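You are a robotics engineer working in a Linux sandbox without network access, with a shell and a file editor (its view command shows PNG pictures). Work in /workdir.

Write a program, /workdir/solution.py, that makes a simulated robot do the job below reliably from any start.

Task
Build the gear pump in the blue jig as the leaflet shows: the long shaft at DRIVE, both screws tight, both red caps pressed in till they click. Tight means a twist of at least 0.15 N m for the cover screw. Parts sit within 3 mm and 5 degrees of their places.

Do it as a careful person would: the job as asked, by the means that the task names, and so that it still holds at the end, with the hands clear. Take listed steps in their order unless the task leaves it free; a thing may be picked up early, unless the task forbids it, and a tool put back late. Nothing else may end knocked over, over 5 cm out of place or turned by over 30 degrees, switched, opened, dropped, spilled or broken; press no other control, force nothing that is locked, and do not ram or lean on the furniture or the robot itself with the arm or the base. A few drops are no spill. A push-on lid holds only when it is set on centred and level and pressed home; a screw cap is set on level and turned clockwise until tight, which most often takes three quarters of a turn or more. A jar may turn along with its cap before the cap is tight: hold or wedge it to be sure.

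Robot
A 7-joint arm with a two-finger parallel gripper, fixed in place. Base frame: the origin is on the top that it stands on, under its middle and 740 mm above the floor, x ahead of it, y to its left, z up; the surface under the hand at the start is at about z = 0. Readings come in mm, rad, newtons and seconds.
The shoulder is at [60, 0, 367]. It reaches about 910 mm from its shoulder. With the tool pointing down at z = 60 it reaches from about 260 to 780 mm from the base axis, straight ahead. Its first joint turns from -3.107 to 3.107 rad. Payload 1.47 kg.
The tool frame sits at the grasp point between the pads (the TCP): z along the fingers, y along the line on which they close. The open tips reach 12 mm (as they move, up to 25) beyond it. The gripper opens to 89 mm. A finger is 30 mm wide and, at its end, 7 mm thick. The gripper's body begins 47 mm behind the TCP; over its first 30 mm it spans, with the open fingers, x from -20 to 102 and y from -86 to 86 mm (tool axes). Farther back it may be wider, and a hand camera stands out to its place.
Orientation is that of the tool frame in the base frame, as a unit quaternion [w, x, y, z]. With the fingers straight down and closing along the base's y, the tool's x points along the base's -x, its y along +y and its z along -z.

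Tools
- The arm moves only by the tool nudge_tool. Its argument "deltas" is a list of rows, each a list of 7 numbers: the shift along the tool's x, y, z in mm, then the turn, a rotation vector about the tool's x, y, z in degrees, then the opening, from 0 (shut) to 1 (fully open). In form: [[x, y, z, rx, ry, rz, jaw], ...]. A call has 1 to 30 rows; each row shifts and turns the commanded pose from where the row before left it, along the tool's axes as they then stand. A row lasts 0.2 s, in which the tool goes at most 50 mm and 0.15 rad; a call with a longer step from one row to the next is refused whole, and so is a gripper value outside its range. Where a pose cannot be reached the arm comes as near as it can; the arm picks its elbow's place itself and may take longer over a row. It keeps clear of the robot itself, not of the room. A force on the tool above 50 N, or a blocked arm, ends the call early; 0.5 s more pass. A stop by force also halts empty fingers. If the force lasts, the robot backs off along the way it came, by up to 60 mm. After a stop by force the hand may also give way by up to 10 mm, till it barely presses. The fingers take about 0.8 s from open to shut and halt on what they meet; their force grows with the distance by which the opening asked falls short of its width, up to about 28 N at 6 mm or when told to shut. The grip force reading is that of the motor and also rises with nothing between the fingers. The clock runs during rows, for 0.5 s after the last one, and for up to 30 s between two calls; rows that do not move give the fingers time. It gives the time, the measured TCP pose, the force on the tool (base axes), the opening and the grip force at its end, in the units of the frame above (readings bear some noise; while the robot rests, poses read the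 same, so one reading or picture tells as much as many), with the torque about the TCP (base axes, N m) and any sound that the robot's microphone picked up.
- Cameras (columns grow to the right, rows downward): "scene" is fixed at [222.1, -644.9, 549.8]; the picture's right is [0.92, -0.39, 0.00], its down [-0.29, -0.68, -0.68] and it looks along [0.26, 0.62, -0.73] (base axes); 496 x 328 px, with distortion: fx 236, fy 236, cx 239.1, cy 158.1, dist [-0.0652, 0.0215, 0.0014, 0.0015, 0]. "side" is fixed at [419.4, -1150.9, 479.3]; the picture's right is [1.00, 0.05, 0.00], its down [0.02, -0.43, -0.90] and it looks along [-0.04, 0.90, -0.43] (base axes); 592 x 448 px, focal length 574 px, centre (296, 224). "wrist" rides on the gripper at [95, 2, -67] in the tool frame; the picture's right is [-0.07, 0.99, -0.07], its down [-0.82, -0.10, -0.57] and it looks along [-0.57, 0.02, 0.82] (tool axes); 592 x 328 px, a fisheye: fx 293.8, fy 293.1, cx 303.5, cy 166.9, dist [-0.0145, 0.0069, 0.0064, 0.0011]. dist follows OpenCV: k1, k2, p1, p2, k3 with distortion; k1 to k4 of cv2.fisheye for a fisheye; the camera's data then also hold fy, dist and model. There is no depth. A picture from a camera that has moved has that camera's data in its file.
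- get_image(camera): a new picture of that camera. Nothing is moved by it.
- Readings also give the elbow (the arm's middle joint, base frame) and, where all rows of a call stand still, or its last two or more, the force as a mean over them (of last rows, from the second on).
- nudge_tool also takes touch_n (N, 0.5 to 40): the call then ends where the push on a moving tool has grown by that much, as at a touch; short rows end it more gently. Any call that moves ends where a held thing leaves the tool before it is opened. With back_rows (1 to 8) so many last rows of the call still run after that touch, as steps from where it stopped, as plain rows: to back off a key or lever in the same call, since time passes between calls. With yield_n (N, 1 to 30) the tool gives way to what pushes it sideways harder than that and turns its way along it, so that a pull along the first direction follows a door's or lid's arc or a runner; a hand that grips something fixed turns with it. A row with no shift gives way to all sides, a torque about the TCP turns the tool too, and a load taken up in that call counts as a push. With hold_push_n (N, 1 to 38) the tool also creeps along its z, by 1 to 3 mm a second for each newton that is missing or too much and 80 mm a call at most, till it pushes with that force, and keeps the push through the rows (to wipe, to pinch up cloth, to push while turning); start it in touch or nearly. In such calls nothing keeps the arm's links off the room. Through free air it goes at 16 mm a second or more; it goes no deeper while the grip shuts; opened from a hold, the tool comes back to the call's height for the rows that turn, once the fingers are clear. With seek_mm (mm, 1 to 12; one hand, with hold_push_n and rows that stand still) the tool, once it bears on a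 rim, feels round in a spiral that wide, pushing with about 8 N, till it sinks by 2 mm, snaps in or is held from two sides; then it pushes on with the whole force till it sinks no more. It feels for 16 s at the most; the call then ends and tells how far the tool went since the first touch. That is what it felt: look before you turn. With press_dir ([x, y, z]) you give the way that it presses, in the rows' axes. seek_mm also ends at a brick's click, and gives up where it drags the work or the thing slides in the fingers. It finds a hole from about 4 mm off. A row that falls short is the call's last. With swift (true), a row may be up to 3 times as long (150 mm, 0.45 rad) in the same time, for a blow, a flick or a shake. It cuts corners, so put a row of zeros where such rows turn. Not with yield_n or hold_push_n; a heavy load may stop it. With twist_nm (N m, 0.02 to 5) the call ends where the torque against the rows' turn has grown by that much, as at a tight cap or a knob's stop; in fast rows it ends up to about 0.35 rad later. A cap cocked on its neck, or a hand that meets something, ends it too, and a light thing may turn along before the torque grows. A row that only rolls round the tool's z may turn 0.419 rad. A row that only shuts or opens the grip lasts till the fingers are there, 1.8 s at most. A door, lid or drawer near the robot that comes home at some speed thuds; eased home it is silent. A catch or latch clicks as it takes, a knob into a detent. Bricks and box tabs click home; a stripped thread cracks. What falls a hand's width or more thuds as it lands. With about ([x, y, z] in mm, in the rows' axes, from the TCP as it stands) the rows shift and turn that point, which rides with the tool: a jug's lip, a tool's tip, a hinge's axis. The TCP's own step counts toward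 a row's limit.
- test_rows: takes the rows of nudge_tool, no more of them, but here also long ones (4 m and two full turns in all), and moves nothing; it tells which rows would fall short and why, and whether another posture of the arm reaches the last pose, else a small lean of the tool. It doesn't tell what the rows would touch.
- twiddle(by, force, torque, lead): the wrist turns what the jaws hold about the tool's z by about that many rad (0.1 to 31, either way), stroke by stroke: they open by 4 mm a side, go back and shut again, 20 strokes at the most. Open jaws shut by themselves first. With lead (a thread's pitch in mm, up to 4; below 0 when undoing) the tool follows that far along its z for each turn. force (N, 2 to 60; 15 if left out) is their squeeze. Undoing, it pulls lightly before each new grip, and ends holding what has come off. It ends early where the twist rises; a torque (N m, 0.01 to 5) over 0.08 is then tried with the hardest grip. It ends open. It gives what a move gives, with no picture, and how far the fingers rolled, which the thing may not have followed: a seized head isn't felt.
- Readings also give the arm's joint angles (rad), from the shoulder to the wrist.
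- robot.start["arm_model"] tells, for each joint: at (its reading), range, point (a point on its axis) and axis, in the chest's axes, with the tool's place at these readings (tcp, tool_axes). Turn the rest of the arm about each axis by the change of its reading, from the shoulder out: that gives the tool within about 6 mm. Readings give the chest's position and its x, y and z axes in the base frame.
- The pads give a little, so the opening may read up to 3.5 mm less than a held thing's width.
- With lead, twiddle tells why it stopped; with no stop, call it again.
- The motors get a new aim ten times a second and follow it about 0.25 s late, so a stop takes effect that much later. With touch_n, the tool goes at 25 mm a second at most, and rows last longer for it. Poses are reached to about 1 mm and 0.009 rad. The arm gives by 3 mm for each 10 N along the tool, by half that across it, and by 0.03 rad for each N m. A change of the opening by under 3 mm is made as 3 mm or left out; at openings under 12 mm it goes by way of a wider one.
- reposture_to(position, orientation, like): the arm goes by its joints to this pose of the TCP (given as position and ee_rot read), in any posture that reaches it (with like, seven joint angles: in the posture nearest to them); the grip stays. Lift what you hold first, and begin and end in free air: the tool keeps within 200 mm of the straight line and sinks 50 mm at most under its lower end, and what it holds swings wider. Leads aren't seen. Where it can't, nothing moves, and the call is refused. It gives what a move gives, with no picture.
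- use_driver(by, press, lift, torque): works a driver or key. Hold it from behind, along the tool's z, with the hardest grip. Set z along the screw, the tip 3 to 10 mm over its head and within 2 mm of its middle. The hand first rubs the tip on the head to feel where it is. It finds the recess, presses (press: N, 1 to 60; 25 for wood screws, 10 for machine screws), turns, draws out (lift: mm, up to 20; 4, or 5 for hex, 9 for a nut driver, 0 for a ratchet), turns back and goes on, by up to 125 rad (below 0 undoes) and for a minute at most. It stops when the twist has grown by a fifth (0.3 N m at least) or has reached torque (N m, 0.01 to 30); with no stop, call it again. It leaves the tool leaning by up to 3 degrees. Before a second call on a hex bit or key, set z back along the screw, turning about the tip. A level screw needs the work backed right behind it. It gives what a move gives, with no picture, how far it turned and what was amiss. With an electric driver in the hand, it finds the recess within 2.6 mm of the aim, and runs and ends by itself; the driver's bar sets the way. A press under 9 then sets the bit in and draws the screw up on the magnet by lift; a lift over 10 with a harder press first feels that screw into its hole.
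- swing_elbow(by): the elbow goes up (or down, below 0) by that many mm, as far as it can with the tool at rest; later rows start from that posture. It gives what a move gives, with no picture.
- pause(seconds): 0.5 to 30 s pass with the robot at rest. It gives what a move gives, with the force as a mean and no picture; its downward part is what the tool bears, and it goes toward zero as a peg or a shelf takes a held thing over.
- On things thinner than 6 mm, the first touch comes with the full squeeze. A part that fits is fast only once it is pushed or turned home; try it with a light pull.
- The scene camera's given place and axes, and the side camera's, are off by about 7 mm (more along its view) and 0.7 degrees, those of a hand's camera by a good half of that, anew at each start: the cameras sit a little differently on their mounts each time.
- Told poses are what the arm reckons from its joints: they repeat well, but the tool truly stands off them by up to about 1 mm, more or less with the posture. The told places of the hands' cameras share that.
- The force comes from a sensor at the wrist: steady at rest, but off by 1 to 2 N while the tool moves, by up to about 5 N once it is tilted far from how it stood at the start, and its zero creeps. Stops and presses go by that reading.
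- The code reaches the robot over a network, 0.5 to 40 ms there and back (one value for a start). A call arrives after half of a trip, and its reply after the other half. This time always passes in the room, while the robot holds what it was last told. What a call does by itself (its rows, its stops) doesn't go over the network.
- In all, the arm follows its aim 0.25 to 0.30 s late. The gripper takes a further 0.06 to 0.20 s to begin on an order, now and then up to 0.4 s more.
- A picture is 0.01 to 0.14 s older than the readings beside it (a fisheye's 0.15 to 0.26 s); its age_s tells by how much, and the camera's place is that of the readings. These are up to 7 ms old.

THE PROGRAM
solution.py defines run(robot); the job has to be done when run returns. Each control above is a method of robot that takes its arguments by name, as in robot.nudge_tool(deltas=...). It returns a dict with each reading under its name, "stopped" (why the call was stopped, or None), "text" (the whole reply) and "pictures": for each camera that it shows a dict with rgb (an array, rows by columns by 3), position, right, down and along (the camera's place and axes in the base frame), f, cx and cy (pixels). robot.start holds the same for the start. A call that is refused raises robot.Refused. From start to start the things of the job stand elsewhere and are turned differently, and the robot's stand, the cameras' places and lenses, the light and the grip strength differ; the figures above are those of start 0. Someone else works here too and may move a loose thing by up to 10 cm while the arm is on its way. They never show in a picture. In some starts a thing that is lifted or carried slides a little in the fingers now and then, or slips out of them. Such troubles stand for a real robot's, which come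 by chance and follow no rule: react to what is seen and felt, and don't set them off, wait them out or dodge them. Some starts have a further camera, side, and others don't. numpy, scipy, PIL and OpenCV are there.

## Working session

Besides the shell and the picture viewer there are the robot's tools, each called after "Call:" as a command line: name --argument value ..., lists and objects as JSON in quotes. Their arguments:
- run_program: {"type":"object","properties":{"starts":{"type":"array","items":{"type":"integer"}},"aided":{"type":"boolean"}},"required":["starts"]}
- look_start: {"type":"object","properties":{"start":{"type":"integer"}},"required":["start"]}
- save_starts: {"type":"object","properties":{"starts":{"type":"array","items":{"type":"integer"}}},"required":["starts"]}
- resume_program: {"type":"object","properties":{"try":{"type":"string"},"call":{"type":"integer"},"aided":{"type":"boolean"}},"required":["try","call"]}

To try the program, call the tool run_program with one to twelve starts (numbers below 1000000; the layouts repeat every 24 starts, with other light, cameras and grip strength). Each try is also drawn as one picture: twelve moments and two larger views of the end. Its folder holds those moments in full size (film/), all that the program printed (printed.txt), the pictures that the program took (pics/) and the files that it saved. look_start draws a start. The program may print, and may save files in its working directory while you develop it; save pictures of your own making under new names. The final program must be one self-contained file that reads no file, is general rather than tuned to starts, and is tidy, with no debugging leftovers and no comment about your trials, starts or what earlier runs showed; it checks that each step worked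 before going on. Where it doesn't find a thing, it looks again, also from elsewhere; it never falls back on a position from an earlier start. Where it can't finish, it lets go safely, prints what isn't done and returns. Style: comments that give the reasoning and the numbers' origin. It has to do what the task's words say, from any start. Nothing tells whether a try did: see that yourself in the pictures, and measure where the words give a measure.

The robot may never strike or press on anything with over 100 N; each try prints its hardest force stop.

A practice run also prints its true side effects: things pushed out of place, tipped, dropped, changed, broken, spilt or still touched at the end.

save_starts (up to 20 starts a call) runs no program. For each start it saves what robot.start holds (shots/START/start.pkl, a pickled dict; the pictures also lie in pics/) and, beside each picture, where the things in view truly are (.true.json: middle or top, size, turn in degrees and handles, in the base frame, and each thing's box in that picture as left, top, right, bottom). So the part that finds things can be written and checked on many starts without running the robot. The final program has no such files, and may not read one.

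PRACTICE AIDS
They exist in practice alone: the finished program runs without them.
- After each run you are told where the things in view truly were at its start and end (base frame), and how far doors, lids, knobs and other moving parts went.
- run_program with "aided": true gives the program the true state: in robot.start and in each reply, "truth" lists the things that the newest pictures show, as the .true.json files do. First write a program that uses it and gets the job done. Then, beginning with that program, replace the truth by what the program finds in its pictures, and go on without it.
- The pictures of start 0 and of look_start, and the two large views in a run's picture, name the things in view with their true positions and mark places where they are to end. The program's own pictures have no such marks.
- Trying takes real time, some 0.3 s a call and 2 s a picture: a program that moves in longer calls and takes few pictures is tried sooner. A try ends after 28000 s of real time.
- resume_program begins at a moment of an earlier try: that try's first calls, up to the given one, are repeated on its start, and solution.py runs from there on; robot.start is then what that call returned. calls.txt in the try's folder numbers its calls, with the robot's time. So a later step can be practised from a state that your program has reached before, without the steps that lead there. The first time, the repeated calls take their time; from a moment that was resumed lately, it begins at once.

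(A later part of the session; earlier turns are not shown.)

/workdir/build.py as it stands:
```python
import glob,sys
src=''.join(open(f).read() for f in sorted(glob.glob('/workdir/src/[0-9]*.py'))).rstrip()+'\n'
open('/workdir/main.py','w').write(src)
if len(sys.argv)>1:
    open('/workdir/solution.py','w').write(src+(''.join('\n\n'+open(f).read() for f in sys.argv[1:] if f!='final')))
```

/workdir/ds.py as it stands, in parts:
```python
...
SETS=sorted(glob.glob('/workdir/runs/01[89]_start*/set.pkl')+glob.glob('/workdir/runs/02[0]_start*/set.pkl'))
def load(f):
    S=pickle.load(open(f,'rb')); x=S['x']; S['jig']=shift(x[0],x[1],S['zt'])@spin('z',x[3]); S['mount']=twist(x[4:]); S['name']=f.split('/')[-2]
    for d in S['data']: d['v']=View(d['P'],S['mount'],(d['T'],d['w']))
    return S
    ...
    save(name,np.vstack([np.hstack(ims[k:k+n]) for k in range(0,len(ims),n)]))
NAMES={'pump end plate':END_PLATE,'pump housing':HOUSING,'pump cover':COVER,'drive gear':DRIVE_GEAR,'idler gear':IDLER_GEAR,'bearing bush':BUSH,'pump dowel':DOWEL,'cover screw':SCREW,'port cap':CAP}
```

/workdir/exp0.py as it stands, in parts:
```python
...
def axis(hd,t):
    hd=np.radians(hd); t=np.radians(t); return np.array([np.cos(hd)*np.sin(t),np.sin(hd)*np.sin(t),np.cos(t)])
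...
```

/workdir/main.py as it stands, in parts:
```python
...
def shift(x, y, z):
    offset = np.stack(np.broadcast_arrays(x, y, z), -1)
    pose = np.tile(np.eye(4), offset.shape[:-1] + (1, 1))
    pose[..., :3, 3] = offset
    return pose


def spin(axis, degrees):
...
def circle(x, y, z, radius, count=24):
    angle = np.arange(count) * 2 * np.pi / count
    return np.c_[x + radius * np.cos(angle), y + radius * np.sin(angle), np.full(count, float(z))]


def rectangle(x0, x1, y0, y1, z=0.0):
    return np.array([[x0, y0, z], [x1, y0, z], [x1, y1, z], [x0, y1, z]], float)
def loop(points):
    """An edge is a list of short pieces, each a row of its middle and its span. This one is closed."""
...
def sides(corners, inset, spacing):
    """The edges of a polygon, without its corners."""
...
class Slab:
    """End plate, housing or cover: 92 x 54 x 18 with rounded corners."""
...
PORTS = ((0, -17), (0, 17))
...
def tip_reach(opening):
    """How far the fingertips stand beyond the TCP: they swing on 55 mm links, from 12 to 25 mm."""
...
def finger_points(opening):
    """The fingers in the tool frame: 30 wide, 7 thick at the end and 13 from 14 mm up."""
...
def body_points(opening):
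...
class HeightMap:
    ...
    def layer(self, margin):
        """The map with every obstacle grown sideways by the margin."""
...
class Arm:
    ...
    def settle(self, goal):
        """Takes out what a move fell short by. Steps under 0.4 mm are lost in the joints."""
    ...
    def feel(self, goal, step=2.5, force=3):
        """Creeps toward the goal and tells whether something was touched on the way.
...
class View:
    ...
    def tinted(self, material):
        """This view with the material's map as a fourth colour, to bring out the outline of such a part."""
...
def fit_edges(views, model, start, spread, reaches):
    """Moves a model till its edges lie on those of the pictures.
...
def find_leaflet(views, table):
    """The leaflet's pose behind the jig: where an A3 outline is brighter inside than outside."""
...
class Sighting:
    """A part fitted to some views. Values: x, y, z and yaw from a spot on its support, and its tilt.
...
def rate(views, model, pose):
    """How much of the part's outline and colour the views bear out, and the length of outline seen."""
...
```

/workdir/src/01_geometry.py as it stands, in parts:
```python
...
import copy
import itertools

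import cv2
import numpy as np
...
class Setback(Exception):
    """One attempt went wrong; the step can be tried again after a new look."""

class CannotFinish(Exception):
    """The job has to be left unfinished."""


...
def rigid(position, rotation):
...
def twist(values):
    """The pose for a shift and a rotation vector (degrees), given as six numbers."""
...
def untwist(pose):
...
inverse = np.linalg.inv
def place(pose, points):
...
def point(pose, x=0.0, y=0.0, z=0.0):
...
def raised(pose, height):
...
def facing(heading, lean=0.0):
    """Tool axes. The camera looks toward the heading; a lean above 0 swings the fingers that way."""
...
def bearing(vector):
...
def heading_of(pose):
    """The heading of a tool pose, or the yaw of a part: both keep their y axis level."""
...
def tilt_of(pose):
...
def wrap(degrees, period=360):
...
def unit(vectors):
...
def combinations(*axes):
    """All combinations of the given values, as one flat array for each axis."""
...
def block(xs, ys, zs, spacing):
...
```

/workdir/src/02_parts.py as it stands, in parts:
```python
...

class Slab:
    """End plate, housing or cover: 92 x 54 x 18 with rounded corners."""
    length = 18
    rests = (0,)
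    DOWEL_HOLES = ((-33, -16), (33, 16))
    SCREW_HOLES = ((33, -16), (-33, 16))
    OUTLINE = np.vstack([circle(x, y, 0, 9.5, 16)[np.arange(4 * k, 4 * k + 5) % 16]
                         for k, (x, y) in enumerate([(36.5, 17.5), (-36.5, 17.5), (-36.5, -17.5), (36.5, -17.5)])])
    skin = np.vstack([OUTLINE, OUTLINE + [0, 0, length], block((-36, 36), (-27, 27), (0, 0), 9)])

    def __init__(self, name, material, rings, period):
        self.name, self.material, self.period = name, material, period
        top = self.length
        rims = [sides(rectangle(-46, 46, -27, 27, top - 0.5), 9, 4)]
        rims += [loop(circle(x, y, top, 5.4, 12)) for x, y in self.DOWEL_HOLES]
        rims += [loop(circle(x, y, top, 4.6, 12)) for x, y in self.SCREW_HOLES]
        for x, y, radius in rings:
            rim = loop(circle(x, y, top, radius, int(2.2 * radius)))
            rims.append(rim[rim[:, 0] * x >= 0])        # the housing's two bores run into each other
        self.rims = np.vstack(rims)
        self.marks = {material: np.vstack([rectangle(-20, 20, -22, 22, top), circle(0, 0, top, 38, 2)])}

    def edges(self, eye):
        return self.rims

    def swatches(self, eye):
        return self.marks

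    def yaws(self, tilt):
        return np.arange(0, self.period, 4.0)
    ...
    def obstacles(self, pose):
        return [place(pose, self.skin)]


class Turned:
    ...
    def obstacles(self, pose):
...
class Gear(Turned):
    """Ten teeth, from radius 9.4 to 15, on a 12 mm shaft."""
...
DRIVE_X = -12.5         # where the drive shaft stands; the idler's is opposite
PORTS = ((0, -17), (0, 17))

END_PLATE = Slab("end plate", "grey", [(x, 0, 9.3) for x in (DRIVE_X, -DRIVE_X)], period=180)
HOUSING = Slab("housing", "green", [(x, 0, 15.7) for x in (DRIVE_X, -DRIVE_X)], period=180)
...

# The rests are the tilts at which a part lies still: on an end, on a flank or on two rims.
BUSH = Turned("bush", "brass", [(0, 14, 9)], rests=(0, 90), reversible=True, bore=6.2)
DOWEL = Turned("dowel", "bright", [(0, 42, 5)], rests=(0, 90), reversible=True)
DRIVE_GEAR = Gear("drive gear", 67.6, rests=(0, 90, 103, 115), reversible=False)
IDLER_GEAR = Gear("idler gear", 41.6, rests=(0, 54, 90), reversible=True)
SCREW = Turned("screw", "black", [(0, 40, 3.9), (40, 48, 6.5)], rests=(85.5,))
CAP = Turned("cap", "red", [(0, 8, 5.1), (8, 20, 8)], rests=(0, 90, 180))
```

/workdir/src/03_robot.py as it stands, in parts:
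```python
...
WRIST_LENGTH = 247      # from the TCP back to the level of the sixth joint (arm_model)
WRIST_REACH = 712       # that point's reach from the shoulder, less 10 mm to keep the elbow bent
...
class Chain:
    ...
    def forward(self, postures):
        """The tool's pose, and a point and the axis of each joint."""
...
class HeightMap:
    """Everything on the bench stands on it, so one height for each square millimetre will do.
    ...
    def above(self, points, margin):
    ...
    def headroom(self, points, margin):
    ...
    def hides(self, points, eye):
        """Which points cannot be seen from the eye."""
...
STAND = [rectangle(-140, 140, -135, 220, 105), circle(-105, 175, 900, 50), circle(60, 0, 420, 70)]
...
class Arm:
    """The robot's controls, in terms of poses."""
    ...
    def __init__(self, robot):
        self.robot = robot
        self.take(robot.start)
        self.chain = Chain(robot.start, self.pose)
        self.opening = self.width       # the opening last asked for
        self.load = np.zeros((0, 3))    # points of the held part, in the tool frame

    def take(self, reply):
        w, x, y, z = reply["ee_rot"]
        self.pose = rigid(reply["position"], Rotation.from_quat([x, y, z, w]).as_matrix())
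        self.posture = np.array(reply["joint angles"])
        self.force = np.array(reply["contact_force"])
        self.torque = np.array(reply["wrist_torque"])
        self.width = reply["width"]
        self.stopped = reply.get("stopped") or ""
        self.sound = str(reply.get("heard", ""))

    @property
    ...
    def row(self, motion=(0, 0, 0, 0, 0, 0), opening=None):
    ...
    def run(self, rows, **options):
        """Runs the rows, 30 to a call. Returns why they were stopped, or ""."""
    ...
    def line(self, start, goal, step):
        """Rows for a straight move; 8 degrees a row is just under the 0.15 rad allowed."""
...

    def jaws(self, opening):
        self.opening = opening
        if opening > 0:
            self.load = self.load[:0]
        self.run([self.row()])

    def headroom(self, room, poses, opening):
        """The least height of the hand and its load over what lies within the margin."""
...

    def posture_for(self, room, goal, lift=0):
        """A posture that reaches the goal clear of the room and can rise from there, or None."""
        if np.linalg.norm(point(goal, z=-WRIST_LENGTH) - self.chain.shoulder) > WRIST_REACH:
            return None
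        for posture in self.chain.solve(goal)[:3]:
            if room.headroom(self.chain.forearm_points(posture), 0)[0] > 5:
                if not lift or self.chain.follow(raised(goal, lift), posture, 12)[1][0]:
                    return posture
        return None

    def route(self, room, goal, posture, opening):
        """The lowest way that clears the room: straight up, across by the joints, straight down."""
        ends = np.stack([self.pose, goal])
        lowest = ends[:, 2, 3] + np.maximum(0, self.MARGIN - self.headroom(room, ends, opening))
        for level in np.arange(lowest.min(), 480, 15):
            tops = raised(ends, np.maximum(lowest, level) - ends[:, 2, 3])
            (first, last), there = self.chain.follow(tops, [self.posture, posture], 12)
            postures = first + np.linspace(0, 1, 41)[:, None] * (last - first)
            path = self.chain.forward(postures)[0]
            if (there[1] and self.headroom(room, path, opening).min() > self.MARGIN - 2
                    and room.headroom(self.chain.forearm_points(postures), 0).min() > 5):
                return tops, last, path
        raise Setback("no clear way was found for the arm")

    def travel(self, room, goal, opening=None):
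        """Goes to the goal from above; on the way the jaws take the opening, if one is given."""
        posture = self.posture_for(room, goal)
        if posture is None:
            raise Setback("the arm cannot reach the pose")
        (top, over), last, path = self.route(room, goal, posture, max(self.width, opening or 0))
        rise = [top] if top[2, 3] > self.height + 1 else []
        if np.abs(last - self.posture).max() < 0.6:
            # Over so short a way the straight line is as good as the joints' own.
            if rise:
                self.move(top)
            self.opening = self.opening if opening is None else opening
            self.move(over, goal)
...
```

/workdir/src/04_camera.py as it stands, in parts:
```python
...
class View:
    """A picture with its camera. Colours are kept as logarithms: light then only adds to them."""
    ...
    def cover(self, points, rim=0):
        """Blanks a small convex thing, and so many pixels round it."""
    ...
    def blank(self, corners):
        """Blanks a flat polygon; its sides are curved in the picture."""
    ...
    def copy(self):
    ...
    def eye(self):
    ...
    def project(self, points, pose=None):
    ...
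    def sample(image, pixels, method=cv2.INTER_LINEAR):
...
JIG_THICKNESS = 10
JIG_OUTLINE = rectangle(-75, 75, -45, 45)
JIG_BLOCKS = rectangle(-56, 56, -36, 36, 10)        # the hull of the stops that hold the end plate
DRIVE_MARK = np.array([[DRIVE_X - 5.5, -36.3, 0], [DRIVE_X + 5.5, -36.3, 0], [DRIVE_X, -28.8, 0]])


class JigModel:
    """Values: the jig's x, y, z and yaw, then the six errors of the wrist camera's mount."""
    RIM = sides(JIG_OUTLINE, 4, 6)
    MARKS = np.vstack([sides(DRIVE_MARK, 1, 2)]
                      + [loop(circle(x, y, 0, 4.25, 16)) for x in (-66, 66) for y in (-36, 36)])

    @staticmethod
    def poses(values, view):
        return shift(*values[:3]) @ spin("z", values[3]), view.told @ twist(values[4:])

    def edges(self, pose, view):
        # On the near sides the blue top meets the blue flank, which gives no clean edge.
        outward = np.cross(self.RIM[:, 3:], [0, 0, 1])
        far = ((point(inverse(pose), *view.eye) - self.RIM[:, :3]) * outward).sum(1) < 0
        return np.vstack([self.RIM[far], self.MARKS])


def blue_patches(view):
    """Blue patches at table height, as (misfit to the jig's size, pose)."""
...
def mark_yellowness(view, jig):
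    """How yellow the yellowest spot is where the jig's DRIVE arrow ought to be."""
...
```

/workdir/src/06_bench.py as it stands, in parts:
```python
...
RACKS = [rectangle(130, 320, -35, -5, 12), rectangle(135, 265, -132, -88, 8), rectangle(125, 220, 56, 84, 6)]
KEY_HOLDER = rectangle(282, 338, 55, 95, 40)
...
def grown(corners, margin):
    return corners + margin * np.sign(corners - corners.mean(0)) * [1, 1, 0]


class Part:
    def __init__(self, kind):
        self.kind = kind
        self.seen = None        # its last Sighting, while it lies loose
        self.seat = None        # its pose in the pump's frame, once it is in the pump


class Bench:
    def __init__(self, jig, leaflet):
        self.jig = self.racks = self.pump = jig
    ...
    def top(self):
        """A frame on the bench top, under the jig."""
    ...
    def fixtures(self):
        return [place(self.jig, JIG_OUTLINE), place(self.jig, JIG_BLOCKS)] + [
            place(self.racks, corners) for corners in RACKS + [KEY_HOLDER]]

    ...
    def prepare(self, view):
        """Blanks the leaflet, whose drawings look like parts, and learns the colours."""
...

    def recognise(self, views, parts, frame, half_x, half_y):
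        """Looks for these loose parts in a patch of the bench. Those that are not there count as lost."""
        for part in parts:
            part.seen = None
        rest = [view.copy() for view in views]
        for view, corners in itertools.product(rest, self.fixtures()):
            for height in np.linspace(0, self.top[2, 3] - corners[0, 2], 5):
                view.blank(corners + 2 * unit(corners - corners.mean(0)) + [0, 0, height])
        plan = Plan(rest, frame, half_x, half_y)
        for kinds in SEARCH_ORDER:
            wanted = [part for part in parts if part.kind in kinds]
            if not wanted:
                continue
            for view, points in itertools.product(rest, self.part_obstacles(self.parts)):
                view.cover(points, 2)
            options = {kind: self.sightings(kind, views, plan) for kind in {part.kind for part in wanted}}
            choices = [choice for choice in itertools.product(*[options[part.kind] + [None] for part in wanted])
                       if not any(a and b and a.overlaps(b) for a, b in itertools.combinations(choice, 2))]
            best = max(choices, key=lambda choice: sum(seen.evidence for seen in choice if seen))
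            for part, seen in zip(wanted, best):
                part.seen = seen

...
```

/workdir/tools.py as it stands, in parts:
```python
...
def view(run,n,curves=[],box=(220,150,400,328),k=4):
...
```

View /workdir/v/a.png

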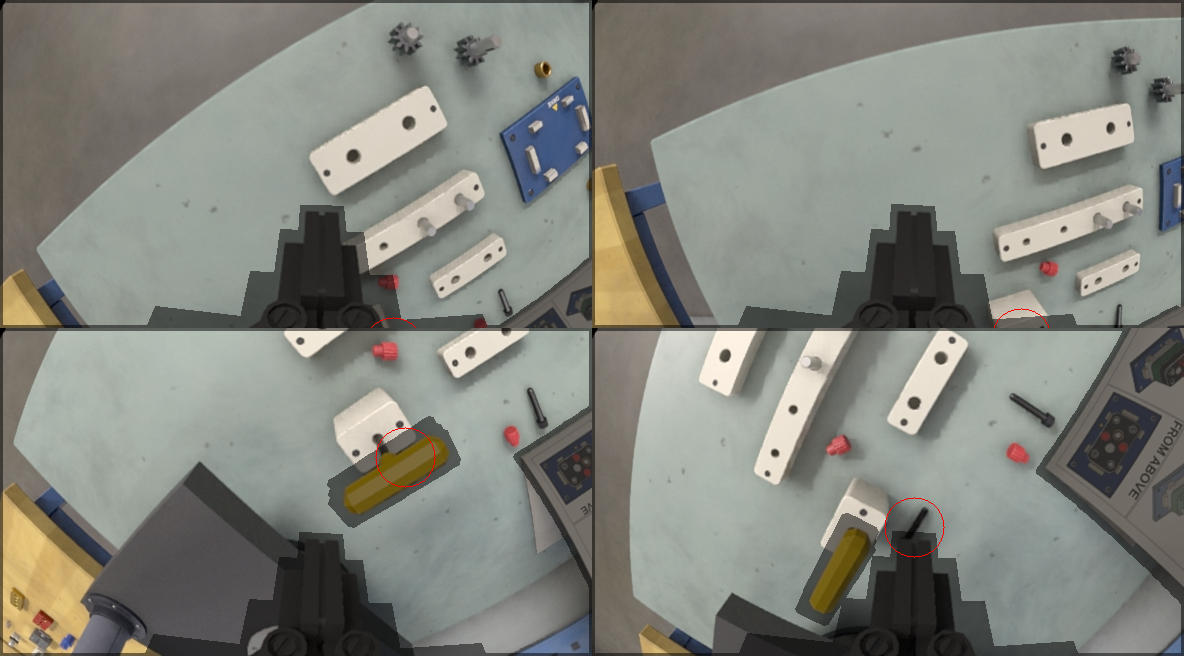

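```bash
cd /workdir && grep -n "def " exp0.py && sed -n '/def C(/,$p' exp0.py | head -60; grep -rh "heard" runs/01[0-7]*/printed.txt | head -3 | cut -c1-600; grep -h -i -A3 "twiddle\|rolled" runs/01[4-7]*/printed.txt | cut -c1-420 | head -14
```

```text
4:def quat_R(q): return Rot.from_quat([q[1],q[2],q[3],q[0]]).as_matrix()
5:def R_quat(R):
7:def down(yaw, lean=0.0):
13:    def __init__(s,robot):
15:    def take(s,o):
17:    def rows(s,p,R,jaw,step=40,turn=0.13):
24:    def go(s,p,R=None,jaw=None,step=40,turn=0.13,**kw):
33:    def pic(s,name,cam='wrist'):
37:    def post(s,p,R):
43:    def grip(s,jaw):
45:def rot_about(axes, angles):
48:    def __init__(s, start):
55:    def fk(s, q):
63:    def ik(s, p, R, q, iters=60):
75:    def solve(s, p, R):
81:def tip(w): return 25-55*(1-np.sqrt(1-((w/2-9.5)/55)**2))
82:def jw(w): return float(np.clip((w+0.5)/89.3,0,1))
84:def J(x,y,z): return JC+JR@np.array([x,y,z])
86:    def __init__(s,robot):
88:    def rep(s,tag):
91:    def mv(s,p,R=None,jaw=None,step=30,turn=.13,tag=None,still=1,**kw):
100:    def pst(s,p,R):
103:    def wait(s,t=.5): return s.take(s.r.pause(seconds=t))
104:    def shot(s,name,cam='wrist'): s.wait(); return s.pic(name,cam)
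105:    def dz(s,d,**kw): return s.mv(s.p+[0,0,d],**kw)
106:    def pick(s,c,yaw,w,ztip,name,open_by=14):
110:    def C(s):
114:    def press(s,fmax,zmin,df=7,tag='press',R=None,xy=None):
127:def lying(a,head,ax,al,w,xoff,name):
135:def axis(hd,t):
138:def pst2(s,p,R):
    def C(s):
        pp,RR,P,Ax=s.K.fk(np.array(s.o['joint angles'])); Jm=np.concatenate([np.cross(Ax,pp[:,None]-P)/1000,Ax],2)[0].T
        C=(Jm/np.array([1700,1450,700,580,1300,1900,800.]))@Jm[:3].T; z=s.R[:,2]
        return C[:3]*1000+.15*(np.eye(3)+np.outer(z,z)), C[3:]
    def press(s,fmax,zmin,df=7,tag='press',R=None,xy=None):
        xy=s.p[:2].copy() if xy is None else np.array(xy[:2]); R=s.R if R is None else R
        F=np.array(s.o['contact_force']); n=0
        for it in range(14):
            Ct,Cr=s.C(); ft=min(F[2]+df,fmax); z=s.p[2]
            dF=np.array([0,0,ft])-F
            d=-Ct@dF+np.r_[xy-s.p[:2],0]*.7; rv=-Cr@dF+Rot.from_matrix(R@s.R.T).as_rotvec()*.7
            row=[*map(float,s.R.T@d/2),*map(float,np.degrees(s.R.T@rv)/2),s.jaw]
            s.take(s.r.nudge_tool(deltas=[row,row,[0]*6+[s.jaw]])); F=np.array(s.o['contact_force']); s.rep(tag)
            if s.o['stopped'] or s.p[2]<zmin: break
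            if F[2]>fmax-3 and z-s.p[2]<.3: break
        Ct,Cr=s.C(); d=Ct@F; rv=Cr@F
        s.take(s.r.nudge_tool(deltas=[[*map(float,s.R.T@d/2),*map(float,np.degrees(s.R.T@rv)/2),s.jaw]]*2)); s.rep('relax')
def lying(a,head,ax,al,w,xoff,name):
    hd=np.degrees(np.arctan2(ax[1],ax[0])); Rg=down(hd+180,al)
    corner=Rg@np.array([15,0,24.9]); p=head-Rg@np.array([xoff,0,20]); p[2]=0.8-corner[2]
    a.pst(p+[0,0,130],Rg); a.mv(p+[0,0,60],Rg,jaw=jw(w+12),still=2); a.pic(name+'_pre')
    a.mv(p-[0,0,3],Rg,step=4,touch_n=3,tag='table'); a.dz(.8); a.grip(0); a.rep('grip')
    hT=a.R.T@(head-a.p); aT=a.R.T@ax; print('head in tool',hT,'axis',aT)
    a.dz(30,step=10); a.dz(130,still=2); a.pic(name+'_held'); a.rep('lifted')
    return hT,aT
def axis(hd,t):
    hd=np.radians(hd); t=np.radians(t); return np.array([np.cos(hd)*np.sin(t),np.sin(hd)*np.sin(t),np.cos(t)])
_pst=X.pst
def pst2(s,p,R):
    try: _pst(s,p,R)
    except s.r.Refused as ex:
        print('refused, splitting',ex)
        q0=np.array(s.o['joint angles']); q,e=s.K.solve(np.array(p,float),R); p0=s.p.copy()
        for t in (.33,.66,1):
            qq=q0+t*(q-q0); pp,RR,_,_=s.K.fk(qq); pp=p0+t*(np.array(p)-p0)
            s.take(s.r.reposture_to(position=[float(x) for x in pp],orientation=R_quat(RR[0]),like=[float(x) for x in qq]))
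        s.wait(.5)
X.pst=pst2
press    J [ 0.12 18.14 88.1 ] F [ 1.13  0.03 25.3 ] T [-0.03, 0.01, -0.02] w 0.0 22.0 t 420.8 heard: snap
press    J [ -0.01 -16.73  87.9 ] F [ 0.34  0.64 20.6 ] T [-0.05, -0.12, -0.01] w 0.0 21.9 t 766.0 heard: snap
twiddle  J [ 32.72 -15.91  78.  ] F [0.13 0.29 0.2 ] T [0.0, 0.05, -0.02] w 20.0 0.1 t 440.5 fingers rolled: 19.199 | strokes: 7
twiddle  J [ 32.72 -16.06  78.3 ] F [-0.01  0.42  0.  ] T [-0.03, 0.04, -0.02] w 40.0 0.0 t 481.4 fingers rolled: 5.411 | strokes: 4 | stopped: the twist at the wrist rose to the torque asked for
head     J [ 32.79 -15.98  84.2 ] F [0.06 0.36 0.6 ] T [0.03, 0.05, -0.02] w 0.0 21.8 t 488.6 stopped in row 19: TOUCH
far      J [ 312.77 -101.65   16.7 ] F [-0.14 -0.    0.3 ] T [0.01, 0.0, -0.03] w 60.0 0.0 t 498.3 
grip     J [ 312.77 -101.65   16.7 ] F [0.28 0.29 0.6 ] T [0.05, 0.08, -0.04] w 48.4 27.9 t 499.6 
```

```bash
cd /workdir && cat > t2.py <<'E'
from ds import *
class M:
    def poses(s,v,view): return s.F@shift(v[0],v[1],v[2])@spin('z',v[3])@np.diag([v[4],v[4],1,1]),view.pose
    def edges(s,pose,view): return s.E
for n,groups in (('pump cover',{'out':sides(rectangle(-46,46,-27,27),9,4),'dowel':np.vstack([loop(circle(x,y,0,5.4)) for x,y in Slab.DOWEL_HOLES]),'screw':np.vstack([loop(circle(x,y,0,4.6)) for x,y in Slab.SCREW_HOLES]),'port':np.vstack([loop(circle(x,y,0,5.6)) for x,y in PORTS]),'ring':loop(circle(-12.5,0,0,8.8)),'bore':loop(circle(-12.5,0,0,6.4)),'disc':loop(circle(12.5,0,0,8.2))}),('pump end plate',{'out':sides(rectangle(-46,46,-27,27),9,4),'dowel':np.vstack([loop(circle(x,y,0,5.4)) for x,y in Slab.DOWEL_HOLES]),'screw':np.vstack([loop(circle(x,y,0,4.6)) for x,y in Slab.SCREW_HOLES]),'seat':np.vstack([loop(circle(x,0,0,9.3)) for x in (-12.5,12.5)])})):
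  for g,E in groups.items():
    out=[]
    for f in SETS[8:]:
        S=load(f); t=[t for t in S['truth'] if t['name']==n][0]; m=M(); m.F=shift(*t['centre'][:2],S['zt']-10)@spin('z',t['yaw']); m.E=E
        v,sh=fit_edges([d['v'] for d in S['data'] if d['tag']==n],m,[0,0,17,0,1],[3,3,3,1,.05],(3,2,1.5)); out.append([v[2],v[4]*100,sh])
    print(n,g,np.array(out).T.round(1).tolist())
E
python3 t2.py
```

```text
pump cover out [[15.6, 16.1, 15.5, 14.0], [99.8, 99.2, 99.8, 100.4], [1.0, 0.8, 0.9, 0.8]]
pump cover dowel [[15.1, 14.9, 14.3, 14.3], [100.1, 99.9, 100.8, 100.3], [1.0, 1.0, 0.9, 1.0]]
pump cover screw [[15.1, 15.1, 14.7, 14.4], [100.5, 100.2, 100.5, 100.3], [0.9, 1.0, 1.0, 1.0]]
pump cover port [[15.5, 15.1, 14.6, 14.1], [102.4, 101.6, 103.2, 101.5], [0.9, 0.8, 1.0, 0.9]]
pump cover ring [[16.6, 16.4, 16.3, 15.8], [100.4, 101.0, 100.8, 100.8], [1.0, 1.0, 1.0, 1.0]]
pump cover bore [[16.2, 16.3, 16.0, 15.6], [97.0, 97.1, 97.0, 97.2], [1.0, 1.0, 1.0, 1.0]]
pump cover disc [[16.9, 16.6, 16.6, 16.1], [99.8, 100.6, 100.1, 100.5], [1.0, 1.0, 1.0, 1.0]]
pump end plate out [[8.3, 17.3, 16.9, 16.5], [105.1, 99.4, 99.8, 99.3], [1.0, 1.0, 1.0, 1.0]]
pump end plate dowel [[8.9, 17.2, 16.0, 16.6], [104.3, 100.4, 101.1, 99.9], [0.9, 0.8, 0.7, 0.8]]
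pump end plate screw [[10.3, 17.5, 17.0, 16.5], [105.4, 99.0, 100.4, 99.8], [0.9, 0.9, 1.0, 0.8]]
pump end plate seat [[11.4, 16.7, 16.6, 16.5], [105.8, 101.6, 104.8, 103.4], [0.8, 0.8, 0.7, 0.7]]
```

```bash
cd /workdir && python3 - <<'E'
s=open('/workdir/src/02_parts.py').read()
a=s.index('class Slab:'); b=s.index('    def edges(self, eye):\n        return self.rims')
s=s[:a]+'''class Slab:
    """End plate, housing or cover: 92 x 54 with rounded corners. Rings are (x, y, z, radius)."""
    rests = (0,)
    reversible = False
    DOWEL_HOLES = ((-33, -16), (33, 16))
    SCREW_HOLES = ((33, -16), (-33, 16))
    OUTLINE = np.vstack([circle(x, y, 0, 9.5, 16)[np.arange(4 * k, 4 * k + 5) % 16]
                         for k, (x, y) in enumerate([(36.5, 17.5), (-36.5, 17.5), (-36.5, -17.5), (36.5, -17.5)])])

    def __init__(self, name, material, top, rings, period):
        self.name, self.material, self.length, self.period = name, material, top, period
        self.skin = np.vstack([self.OUTLINE, self.OUTLINE + [0, 0, top], block((-36, 36), (-27, 27), (0, 0), 9)])
        rims = [sides(rectangle(-46, 46, -27, 27, top - 0.5), 9, 4)]
        rims += [loop(circle(x, y, top - 0.4, 5.4, 12)) for x, y in self.DOWEL_HOLES]
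        rims += [loop(circle(x, y, top - 0.4, 4.6, 12)) for x, y in self.SCREW_HOLES]
        for x, y, z, radius in rings:
            rim = loop(circle(x, y, z - 0.4, radius, int(2.2 * radius)))
            rims.append(rim[rim[:, 0] * x >= 0])        # the housing's two bores run into each other
        self.rims = np.vstack(rims)
        self.marks = {material: np.vstack([rectangle(-20, 20, -22, 22, top), circle(0, 0, top, 38, 2)])}

'''+s[b:]
a=s.index('END_PLATE = '); b=s.index('# The rests are')
s=s[:a]+'''BOSS_TOP = 17.6         # the shaft seal and the disc over the idler stand this high on the cover

END_PLATE = Slab("end plate", "grey", 18, [(x, 0, 18, 9.4) for x in (DRIVE_X, -DRIVE_X)], period=180)
HOUSING = Slab("housing", "green", 18, [(x, 0, 18, 15.7) for x in (DRIVE_X, -DRIVE_X)], period=180)
COVER = Slab("cover", "grey", 16, [(DRIVE_X, 0, BOSS_TOP, 8.9), (DRIVE_X, 0, BOSS_TOP, 6.2), (-DRIVE_X, 0, BOSS_TOP, 8.2)]
             + [(x, y, 16, 5.6) for x, y in PORTS], period=360)
COVER.marks["brass"] = circle(DRIVE_X, 0, BOSS_TOP, 7.6, 8)     # the seal tells the cover's way round

'''+s[b:]
s=s.replace("PORTS = ((0, -17), (0, 17))\n\n","PORTS = ((0, -17.4), (0, 17.4))\n")
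open('/workdir/src/02_parts.py','w').write(s)

s=open('/workdir/src/03_robot.py').read()
s=s.replace('''        self.sound = str(reply.get("heard", ""))
''','''        self.sounds += " ".join(line for line in reply.get("text", "").splitlines() if line.startswith("heard"))
''').replace('''        self.robot = robot
        self.take''','''        self.robot = robot
        self.sounds = ""
        self.take''')
s=s.replace('''    def jaws(self, opening):''','''    def give(self, force):
        """How the tool shifts and turns (base axes) under a force.

        The stated 3 mm for 10 N along the tool and half that across, plus the joints' own give;
        their stiffness (N m per rad) is fitted to pose readings under load.
        """
        pose, points, axes = (values[0] for values in self.chain.forward(self.posture))
        levers = np.cross(axes, point(pose) - points)
        angles = levers @ force / 1000 / [1700, 1450, 700, 580, 1300, 1900, 800]
        along = self.pose[:3, 2]
        return np.array([angles @ levers + 0.15 * (force + along * (along @ force)), np.degrees(angles @ axes)])

    def press(self, force, floor, until=lambda: False):
        """Pushes straight down, harder step by step, till the tool is at the floor or sinks no more.

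        Left to itself the arm would give sideways and cock the part, so that is made up for.
        Returns the tool's lowest height.
        """
        start, sunk = self.pose, 1
        for _ in range(16):
            if self.height < floor or until() or (self.force[2] > force - 2.5 and sunk < 0.3):
                break
            drift = [(point(start) - point(self.pose)) * [1, 1, 0], untwist(start @ inverse(self.pose))[3:]]
            before = self.height
            self.ease(0.7 * np.array(drift) - self.give([0, 0, min(self.force[2] + 8, force)] - self.force))
            sunk = before - self.height
            if self.stopped:
                break
        lowest = self.height
        if self.force[2] > 5:
            self.ease(self.give(self.force))
        return lowest

    def ease(self, motion):
        half = self.row((motion @ self.pose[:3, :3]).ravel() / 2)
        self.run([half, half, self.row()])

    def jaws(self, opening):''')
open('/workdir/src/03_robot.py','w').write(s)

s=open('/workdir/src/04_camera.py').read()
s=s.replace("JIG_BLOCKS = rectangle(-56, 56, -36, 36, 10)        # the hull of the stops that hold the end plate\n","""JIG_STOPS = ([rectangle(47, 56, -16, 16, 10) * [x, 1, 1] for x in (-1, 1)]
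             + [rectangle(26, 42, 28, 36, 10) * [x, y, 1] for x in (-1, 1) for y in (-1, 1)])
""")
open('/workdir/src/04_camera.py','w').write(s)
s=open('/workdir/src/06_bench.py').read()
s=s.replace('''        return [place(self.jig, JIG_OUTLINE), place(self.jig, JIG_BLOCKS)] + [
            place(self.racks, corners) for corners in RACKS + [KEY_HOLDER]]''','''        return ([place(self.jig, corners) for corners in [JIG_OUTLINE] + JIG_STOPS]
                + [place(self.racks, corners) for corners in RACKS + [KEY_HOLDER]])''')
s=s.replace('''        for view, corners in itertools.product(rest, self.fixtures()):
            for height in np.linspace(0, self.top[2, 3] - corners[0, 2], 5):
                view.blank(corners + 2 * unit(corners - corners.mean(0)) + [0, 0, height])''','''        for view, corners in itertools.product(rest, self.fixtures()):
            for drop in np.arange(0, corners[0, 2] - frame[2, 3] - 0.5, 3):
                view.blank(grown(corners, 1.5) - [0, 0, drop])''')
s=s.replace('''                view.cover(points, 2)''','''                if points[:, 2].max() > frame[2, 3] + 1:
                    view.cover(np.maximum(points, [-np.inf, -np.inf, frame[2, 3]]), 2)''')
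s=s.replace('''    return corners + margin * np.sign(corners - corners.mean(0)) * [1, 1, 0]''','''    return corners + margin * sum(unit(corners - np.roll(corners, way, 0)) for way in (-1, 1))''')
s=s.replace('''class Part:''','''class RackModel:
    """Values: how far the racks' frame is off the jig's in x, y, z and yaw."""
    RIMS = np.vstack([sides(corners, 6, 6) for corners in RACKS])

    def __init__(self, jig):
        self.jig = jig

    def poses(self, values, view):
        return self.jig @ shift(*values[:3]) @ spin("z", values[3]), view.pose

    def edges(self, pose, view):
        return far_sides(self.RIMS, point(inverse(pose), *view.eye))


class Part:''')
open('/workdir/src/06_bench.py','w').write(s)
s=open('/workdir/src/04_camera.py').read()
s=s.replace('''        # On the near sides the blue top meets the blue flank, which gives no clean edge.
        outward = np.cross(self.RIM[:, 3:], [0, 0, 1])
        far = ((point(inverse(pose), *view.eye) - self.RIM[:, :3]) * outward).sum(1) < 0
        return np.vstack([self.RIM[far], self.MARKS])''','''        return np.vstack([far_sides(self.RIM, point(inverse(pose), *view.eye)), self.MARKS])''')
s=s.replace('''class JigModel:''','''def far_sides(rim, eye):
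    """On a block's near sides its top meets a flank of the same colour, which gives no clean edge."""
    return rim[np.cross(rim[:, 3:], eye - rim[:, :3])[:, 2] > 0]


class JigModel:''')
open('/workdir/src/04_camera.py','w').write(s)
E
cat > src/07_looking.py <<'E'
# ---------------------------------------------------------------------------------------------
# Looking around
# ---------------------------------------------------------------------------------------------

class Eye:
    """Takes the wrist camera to where it can see, and keeps the bench up to date."""
    AREA = (70, 420, 290)       # searched for parts, in the jig's frame: middle x, half x, half y

    def __init__(self, arm):
        self.arm = arm
        self.mount = np.eye(4)
        self.bench = None
        self.shut_view = View(arm.robot.start["pictures"]["wrist"])     # the last one with shut jaws
        self.camera = inverse(arm.pose) @ self.shut_view.told

    def picture(self):
        self.arm.run([self.arm.row()])      # a picture is up to 0.26 s old, so the arm must have been still
        picture = self.arm.robot.get_image(camera="wrist")["pictures"]["wrist"]
        view = View(picture, self.mount, (self.arm.pose, self.arm.width))
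        if self.arm.width < 1:
            self.shut_view = view.copy()
        return self.bench.prepare(view) if self.bench else view

    def aims(self, target, distance, turn=0, lean=-15, roll=0, angle=22):
        """Tool poses that show the target, and how far each is from the one asked for.

        The turn counts from the heading toward the shoulder, which keeps the last joint mid-range.
        The target is seen at that angle from the tool's z; the fingertips come into view at 46.
        """
        turns, leans, rolls, extra = combinations(range(-180, 180, 30), range(-24, 37, 12), (-15, 0, 15),
                                                  (0, 25, 50, 80, 120, 170))
        ray = point(spin("y", -angle), z=1)
        poses = (shift(*target) @ facing(bearing(self.arm.chain.shoulder - target) + turn + turns)
                 @ spin("x", roll + rolls) @ spin("y", -lean - leans)
                 @ shift(*(-point(self.camera) - ray * (distance + extra)[:, None]).T))
        return poses, np.abs(turns) / 40 + np.abs(leans) / 9 + np.abs(rolls) / 9 + extra / 30

    def visit(self, room, poses, costs):
        """A picture from the cheapest of the poses that the arm can take, or None."""
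        order = np.argsort(costs)
        order = order[np.isfinite(costs[order]) & self.arm.within_reach(poses[order])]
        for k in order[:600]:
            if self.arm.headroom(room, poses[k], 0) > Arm.MARGIN and self.arm.posture_for(room, poses[k]) is not None:
                try:
                    self.arm.travel(room, poses[k], 0)
                    return self.picture()
                except NoWay:
                    continue
        return None

    def look(self, room, target, *aim):
        return self.visit(room, *self.aims(target, *aim))

    def find_jig(self):
        """The jig's rough pose, and a picture of it from high above."""
        unknown = HeightMap(268, STAND)     # so far, anything may be as tall as the leaflet
        patches = [patch for picture in self.arm.robot.start["pictures"].values() for patch in blue_patches(View(picture))]
        targets = [point(pose) for _, pose in sorted(patches, key=lambda patch: patch[0])[:3]]
        targets += [point(spin("z", angle), 450) for angle in (0, -45, 45, -90, 90)]
        for target in targets:
            view = self.look(unknown, target, 400, 0, -20)
            for misfit, pose in blue_patches(view) if view else []:
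                marks = [mark_yellowness(view, pose @ spin("z", yaw)) for yaw in (0, 180)]
                if misfit < 0.45 and abs(marks[0] - marks[1]) > 0.4:
                    return pose @ spin("z", 180 * np.argmax(marks)), view
        raise CannotFinish("the jig was not found")

    def set_up(self):
        """Finds the jig and the leaflet. Pictures of the jig from five sides also give the camera's mount."""
        jig, view = self.find_jig()
        views = [view]
        for x in (0, 200, -200):
            views += filter(None, [self.look(HeightMap(268, STAND), point(jig, x, 130), 420, 0, -25)])
            leaflet, score = find_leaflet(views, raised(jig, -JIG_THICKNESS))
            if score > 0.3:
                break
        else:
            raise CannotFinish("the leaflet was not found, so the arm cannot keep clear of it")
        # The jig's height is still open by a centimetre, and no part stands higher than 68 mm.
        room = HeightMap(80, Bench(raised(jig, 8), leaflet @ shift(0, -15, 8)).room().obstacles)
        aims = ((210, 100, -10, 0, 24), (230, 40, -32, 0, 16), (210, 0, -15, 12, 22), (210, -40, 8, 0, 26),
                (210, -110, -15, 0, 20))
        close = list(filter(None, [self.look(room, point(jig), *aim) for aim in aims]))
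        values, share = fit_edges(close, JigModel(), np.r_[point(jig), heading_of(jig), np.zeros(6)],
                                  [20, 20, 10, 5, 4, 4, 4, 0.5, 0.5, 0.5], (10, 7, 4, 3, 2, 1.5))
        if share < 0.6:
            raise Setback("the pictures of the jig do not agree")
        jig, self.mount = shift(*values[:3]) @ spin("z", values[3]), twist(values[4:])
        for view in views:
            view.pose = view.told @ self.mount
        self.bench = Bench(jig, find_leaflet(views + close, raised(jig, -JIG_THICKNESS))[0])

    def shown(self, room, cameras, cells):
        """Which cells of the bench each camera pose would show steeply, with room for a whole part."""
        local = place(inverse(cameras), cells)
        clear = cv2.erode(self.shut_view.clear, np.ones((45, 45)))
        rays = point(cameras)[:, None] - cells
        good = View.sample(clear, self.shut_view.project(local, np.eye(4)), cv2.INTER_NEAREST) > 0
        good &= (unit(rays)[..., 2] > 0.83) & (np.linalg.norm(rays, axis=-1) < 400)
        which, where = np.nonzero(good)
        good[which, where] = ~room.hides(cells[where], point(cameras)[which])
        return good

    def sweep(self, frame, half_x, half_y, turn):
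        """Pictures of a patch of the bench, each from where it adds the most that has not been seen."""
        room = self.bench.room()
        safe = HeightMap(room.table + 70, room.obstacles)       # parts may stand anywhere
        cells = place(frame, block((-half_x + 25, half_x - 25), (-half_y + 25, half_y - 25), (8, 8), 22))
        cells = cells[room.above(cells, 5) > 0]
        poses, costs = [], []
        for target in place(frame, block((-half_x + 70, half_x - 70), (-half_y + 70, half_y - 70), (0, 0), 70)):
            turns, leans = combinations(range(-180, 180, 45), (-28, -14, 0))
            hands = facing(bearing(self.arm.chain.shoulder - target) + turn + turns, leans)
            poses.append(shift(*target) @ hands @ shift(*-point(self.camera) - point(spin("y", -28), z=285)))
            costs.append(np.abs(turns) / 300)
        poses, costs = np.concatenate(poses), np.concatenate(costs)
        shown = self.shown(room, poses @ self.camera, cells)
        views, unseen = [], np.ones(len(cells), bool)
        for _ in range(16):
            gains = shown[:, unseen].sum(1)
            way = np.linalg.norm(point(poses) - point(self.arm.pose), axis=1) / 500
            view = self.visit(safe, poses, np.where(gains > 3, costs + way - np.log(gains + 1), np.inf))
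            if view is None:
                break
            views.append(view)
            unseen &= ~self.shown(room, (self.arm.pose @ self.camera)[None], cells)[0]
        return views

    def loose_parts(self):
        return [part for part in self.bench.parts if part.seat is None]

    def survey(self, turn=0):
        """Finds all the loose parts anew."""
        bench = self.bench
        frame = bench.top @ shift(self.AREA[0], 0, 0)
        views = self.sweep(frame, *self.AREA[1:], turn)
        model = RackModel(bench.jig)
        values, share = fit_edges(views, model, np.zeros(4), [2, 2, 0.02, 0.5], (5, 3, 1.5))
        if share < 0.4:
            raise Setback("the racks were not found beside the jig")
        bench.racks = model.poses(values, views[0])[0]
        bench.recognise(views, self.loose_parts(), frame, *self.AREA[1:])

    def search_near(self, centre, radius, views=None, height=None):
        """Finds the parts anew that lay within the radius, and any lost ones there."""
        frame = shift(*centre[:2], self.bench.top[2, 3] if height is None else height)
        half = radius + 45
        parts = [part for part in self.loose_parts()
                 if not part.seen or np.abs((part.seen.middle - centre)[:2]).max() < radius]
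        self.bench.recognise(views or self.sweep(frame, half, half, 0), parts, frame, half, half)

    def close_views(self, target, room):
        """Two pictures from close by, some 35 degrees apart, so that heights show too."""
        views, turn = [], 0
        for roll in (-17, 17):
            poses, costs = self.aims(target, 175, turn, -15, roll)
            eyes = point(poses @ self.camera)
            costs += 5 * room.hides(target + circle(0, 0, 2, 9, 6), eyes[:, None]).mean(1)
            for view in views:
                apart = np.degrees(np.arccos(np.clip(unit(eyes - target) @ unit(view.eye - target), -1, 1)))
                costs += np.maximum(0, 28 - apart) / 4
            views += filter(None, [self.visit(self.bench.room(), poses, costs)])
            turn = heading_of(self.arm.pose) - bearing(self.arm.chain.shoulder - target)
        if not views:
            raise Setback("the camera cannot get near enough")
        return views


E
python3 - <<'E'
s=open('/workdir/src/01_geometry.py').read()
s=s.replace('''class CannotFinish''','''class NoWay(Setback):
    """The arm cannot get to a pose; it has not moved."""


class CannotFinish''')
open('/workdir/src/01_geometry.py','w').write(s)
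s=open('/workdir/src/03_robot.py').read()
s=s.replace('raise Setback("no clear way','raise NoWay("no clear way').replace('raise Setback("the arm cannot reach','raise NoWay("the arm cannot reach')
s=s.replace('''    def posture_for(''','''    def within_reach(self, poses):
        return np.linalg.norm(point(poses, z=-WRIST_LENGTH) - self.chain.shoulder, axis=-1) < WRIST_REACH

    def posture_for(''').replace('''        if np.linalg.norm(point(goal, z=-WRIST_LENGTH) - self.chain.shoulder) > WRIST_REACH:
''','''        if not self.within_reach(goal):
''')
open('/workdir/src/03_robot.py','w').write(s)
E
```

```text
(no output)
```

```bash
cd /workdir && cat > src/08_grips.py <<'E'
# ---------------------------------------------------------------------------------------------
# Choosing grips
# ---------------------------------------------------------------------------------------------
# A grip is the tool's pose in the part's frame. Costs are rough marks for risk; only their order
# matters.

LEANS = (-86, 29)       # beyond these the wrist or the camera comes down onto the bench
RELEASE = 7             # the jaws let go by opening this much wider than the part

Hold = namedtuple("Hold", "width grips costs fit_to_insert")
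Goals = namedtuple("Goals", "poses costs short is_seat")    # short: how far above a pose it may be let go
Move = namedtuple("Move", "pose grip width opening goal short is_seat")


def lean_of(pose):
    return np.degrees(np.arctan2(-pose[..., 2, 0], -pose[..., 2, 2]))


def on_pad(grips, width, points, rim=-1.0):
    """Which points of the part lie within the fingers' outline, grown by the rim. Pads are inset by 1 mm."""
    local = place(inverse(grips), points)
    depth = tip_reach(width) - local[..., 2]
    return (np.abs(local[..., 0]) < 15 + min(rim, 2.5 * rim)) & (depth > -rim) & (depth < 35)


def slab_holds(kind):
    """Across the width, with the fingers' lowest corner at a height above the underside."""
    along, lean, height = combinations((0, 8, -8, 15, -15, 22, -22, 29, -29), range(-42, 29, 7), (1.5, 4, 8, 12))
    grips = (shift(along, 0, height + 15 * np.abs(np.sin(np.radians(lean)))) @ facing(0, lean)
             @ shift(0, 0, -tip_reach(54)))
    flank = block((-36, 36), (0, 0), (1, kind.length - 1), 2)
    touched = on_pad(grips, 54, flank)
    count = touched.sum(1) + 1e-9
    costs = 80 / count + np.abs(touched @ flank[:, 0] / count) / 6 + (height < 2)
    return [Hold(54, grips[count > 20], costs[count > 20], True)]


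def turned_holds(kind, tilt):
    """Across each section at any angle to the axis and, for a part that lies flat, by its two ends."""
    holds = []
    leans = np.r_[0:111:7, 104:4:-7][:16]
    for low, high, radius in kind.sections if tilt > 20 else kind.sections[-1:]:
        anchors = np.arange(high - 7, low + 5, -12) if high - low > 20 else [(low + high) / 2]
        anchor, lean, aside, depth = combinations(anchors, np.r_[leans, -leans[1:]], range(-10, 11, 2), range(-3, 12))
        width = 2 * radius
        grips = shift(0, 0, anchor) @ facing(0, lean) @ shift(-aside, 0, depth - tip_reach(width))
        # The pads must reach past the widest line: by 1.5 mm, or on a gear to the next teeth.
        strip = 5 if radius > 12 else 1.5
        line = block((0, 0), (0, 0), (low + 0.7, high - 0.7), 0.5)
        touched = on_pad(grips, width, line + [strip, 0, 0]) & on_pad(grips, width, line - [strip, 0, 0])
        contact = touched.mean(1) * (high - low - 1.4) + 1e-9
        good = contact > 4.4
        for start, end, wider in kind.sections[kind.sections[:, 2] > radius]:
            out = np.sqrt(wider ** 2 - radius ** 2)
            good &= ~on_pad(grips, width, block((-out, out), (0, 0), (start, end), 3), 1 + wider / 6).any(1)
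        off_centre = np.abs((place(inverse(grips), line)[..., 0] * touched).sum(1)) / (touched.sum(1) + 1e-9)
        holds.append(Hold(width, grips[good], (14 / contact + off_centre / 10)[good], high == kind.length))
    if abs(tilt - 90) < 8:
        lean, aside, depth = combinations(range(-42, 29, 7), range(-10, 11, 2), range(1, 10))
        grips = (shift(0, 0, kind.length / 2) @ spin("y", -tilt) @ facing([[90], [-90]], lean)
                 @ shift(-aside, 0, depth - tip_reach(kind.length)))
        good = on_pad(grips, kind.length, [[0, 0, 0], [0, 0, kind.length]], -1.2).all(-1)
        holds.append(Hold(kind.length, grips[good], np.tile(2 + 3 / depth + np.abs(aside) / 10, (2, 1))[good], False))
    return holds


class Planner:
    """Finds poses for the hand that clear the room and that the arm can take."""
    PLAYS = {5: 0, 3.5: 0.5, 2.5: 1.5, 1.6: 3.5}    # room on either side of a finger, and its cost

    def __init__(self, arm, room):
        self.arm, self.room = arm, room
        # Fingers keep 1.5 mm over things, but only 0.7 over the bench top, which they can feel for.
        self.low = HeightMap(room.table - 0.8, room.obstacles)
        self.reached = {}

    def awkwardness(self, tools):
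        turn = wrap(heading_of(tools) - bearing(self.arm.chain.shoulder - point(tools)))
        lean = lean_of(tools)
        allowed = (lean > LEANS[0]) & (lean < LEANS[1]) & self.arm.within_reach(tools)
        return np.where(allowed, np.abs(turn) / 150 + np.abs(lean) / 30, np.inf)

    def reaches(self, tool):
        key = tuple(np.round(np.r_[point(tool) / 40, tool[:3, :3].ravel() * 20]))
        if key not in self.reached:
            self.reached[key] = self.arm.posture_for(self.room, tool, 70) is not None
        return self.reached[key]

    def finger_room(self, tools, opening, play):
        return self.low.headroom(place(tools, finger_points(opening)), play) - 1.5

    def body_room(self, tools, opening):
        return self.room.headroom(place(tools, body_points(opening)), 8) - 8

    def picks(self, seen, goals):
        """Ways to take the part that clear the room, the best first: (number, pose, grip, width, opening)."""
        kind, tilt = seen.kind, tilt_of(seen.pose)
        holds = slab_holds(kind) if isinstance(kind, Slab) else turned_holds(kind, tilt)
        poses = [seen.pose]
        if kind.reversible and tilt > 20:
            poses.append(seen.pose @ shift(0, 0, kind.length) @ spin("x", 180))
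        families, rows = [], []
        for pose, (number, hold) in itertools.product(poses, enumerate(holds)):
            if 20 < tilt < 160:
                rolls = bearing(-pose[2, :3]) + np.array([0, 180])
            else:
                rolls = range(0, 360, 180 if isinstance(kind, Slab) else 10)
            for roll in rolls if hold.fit_to_insert or not goals.is_seat else []:
                tools = pose @ spin("z", roll) @ hold.grips
                costs = hold.costs + 1.2 * self.awkwardness(tools) + np.abs(lean_of(goals.poses[0] @ hold.grips)) / 60
                usable = np.flatnonzero(np.isfinite(costs) & (np.abs(tools[:, 2, 1]) < 0.02))
                for play, extra in self.PLAYS.items():
                    rows.append(np.c_[costs[usable] + extra, np.full(len(usable), len(families)), usable])
                    families.append((pose, roll, number, play))
        rows = np.vstack(rows)
        rows = rows[np.argsort(rows[:, 0]), 1:].astype(int)
        for first in range(0, min(len(rows), 150000), 3000):
            chunk = rows[first:first + 3000]
            found = {}
            for family in np.unique(chunk[:, 0]):
                pose, roll, number, play = families[family]
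                width = holds[number].width
                opening = max(width + 2 * play, 12.5)       # narrower openings go by way of wider ones
                ranks = np.flatnonzero(chunk[:, 0] == family)
                grips = spin("z", roll) @ holds[number].grips[chunk[ranks, 1]]
                for room in (lambda tools: self.finger_room(tools, opening, play),
                             lambda tools: self.finger_room(tools, width, play),
                             lambda tools: self.body_room(tools, opening)):
                    clear = room(pose @ grips) >= 0
                    ranks, grips = ranks[clear], grips[clear]
                found.update({rank: ((number, chunk[rank, 1]), pose, grip, width, opening) for rank, grip in zip(ranks, grips)})
            yield from (found[rank] for rank in sorted(found))

    def placing(self, grip, width, goals):
        """The best of the goals for this grip and how far above it the fingers must stop, or None."""
        tools = goals.poses @ grip
        costs = goals.costs + self.awkwardness(tools)
        usable = np.flatnonzero(np.isfinite(costs))
        usable = usable[self.finger_room(tools[usable], width, 1.6) >= -goals.short]
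        options = []
        for play, extra in self.PLAYS.items() if len(usable) else []:
            short = -np.min([self.finger_room(tools[usable], width, play), self.body_room(tools[usable], width + RELEASE),
                             self.finger_room(tools[usable], width + RELEASE, play), np.zeros(len(usable))], 0)
            options += [(costs[k] + extra + gap / 4, k, gap) for k, gap in zip(usable, short) if gap <= goals.short]
        return next(((goals.poses[k], gap) for _, k, gap in sorted(options) if self.reaches(raised(tools[k], gap))), None)

    def move(self, seen, goals):
        """The best way to take the part and bring it to one of the goals, or None."""
        hopeless = set()
        for number, pose, grip, width, opening in self.picks(seen, goals):
            if number not in hopeless and self.reaches(pose @ grip):
                placing = self.placing(grip, width, goals)
                if placing:
                    return Move(pose, grip, width, opening, *placing, goals.is_seat)
                hopeless.add(number)
        return None

    def touch(self, target):
        """A pose in which the shut fingertips rest on the target point."""
        heading, aside = combinations(range(0, 360, 10), (0, 4, -4, 8, -8))
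        tools = shift(*target) @ facing(heading) @ shift(aside, 0, -tip_reach(0))
        options = [(self.awkwardness(tools[k]) + abs(aside[k]) / 4 + extra, k) for play, extra in self.PLAYS.items()
                   for k in np.flatnonzero((self.finger_room(tools, 0, play) > -2) & (self.body_room(tools, 0) > 0))]
        for _, k in sorted(options):
            if self.reaches(tools[k]):
                return tools[k]
        raise NoWay("the fingers cannot get at the part")

    def strokes(self, target, opening):
        """The widest clockwise stroke of the fingers round a screw: its first pose, and its angle."""
        tools = shift(*target) @ facing(np.arange(0, -360, -5)) @ shift(0, 0, -tip_reach(opening))
        free = (self.finger_room(tools, opening, 1.6) > -1) & (self.body_room(tools, opening) > 0)
        for count in range(24, 5, -1):
            arcs = (np.arange(len(tools))[:, None] + np.arange(count + 1)) % len(tools)
            for arc in sorted(arcs[free[arcs].all(1)], key=lambda arc: self.awkwardness(tools[arc]).max()):
                if self.awkwardness(tools[arc]).max() < 1 and self.reaches(tools[arc[0]]):
                    return tools[arc[0]], 5 * count
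        raise NoWay("there is no room to turn the screw")


def free_spots(room, frame, shoulder, count=3):
    """Places on the bench with much room round them, at a handy distance from the shoulder."""
    spots = place(frame, block((-260, 420), (-170, 170), (0, 0), 10))
    free = (room.layer(0) <= room.table + 1).astype(np.uint8)
    space = View.sample(cv2.distanceTransform(free, cv2.DIST_L2, 5), spots[:, :2] - HeightMap.CORNER)
    merit = np.minimum(space, 75) - np.maximum(0, np.abs(np.linalg.norm((spots - shoulder)[:, :2], axis=1) - 430) - 70) / 4
    merit -= np.linalg.norm(spots - point(frame), axis=1) / 30
    for _ in range(count):
        best = spots[merit.argmax()]
        merit[np.linalg.norm(spots - best, axis=1) < 70] = -np.inf
        yield best


E
cat > src/09_job.py <<'E'
# ---------------------------------------------------------------------------------------------
# Handling one part
# ---------------------------------------------------------------------------------------------

class InHand:
    """A part between the pads. Values: its slide along the tool's x, y and z, its swing about the
    line on which the jaws close, and its turn about its own axis."""

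    def __init__(self, kind, tool, grip, width):
        self.kind = kind
        self.pivot = tool @ shift(0, 0, tip_reach(width) - 7)
        self.part = inverse(self.pivot) @ tool @ inverse(grip)

    def poses(self, values, view):
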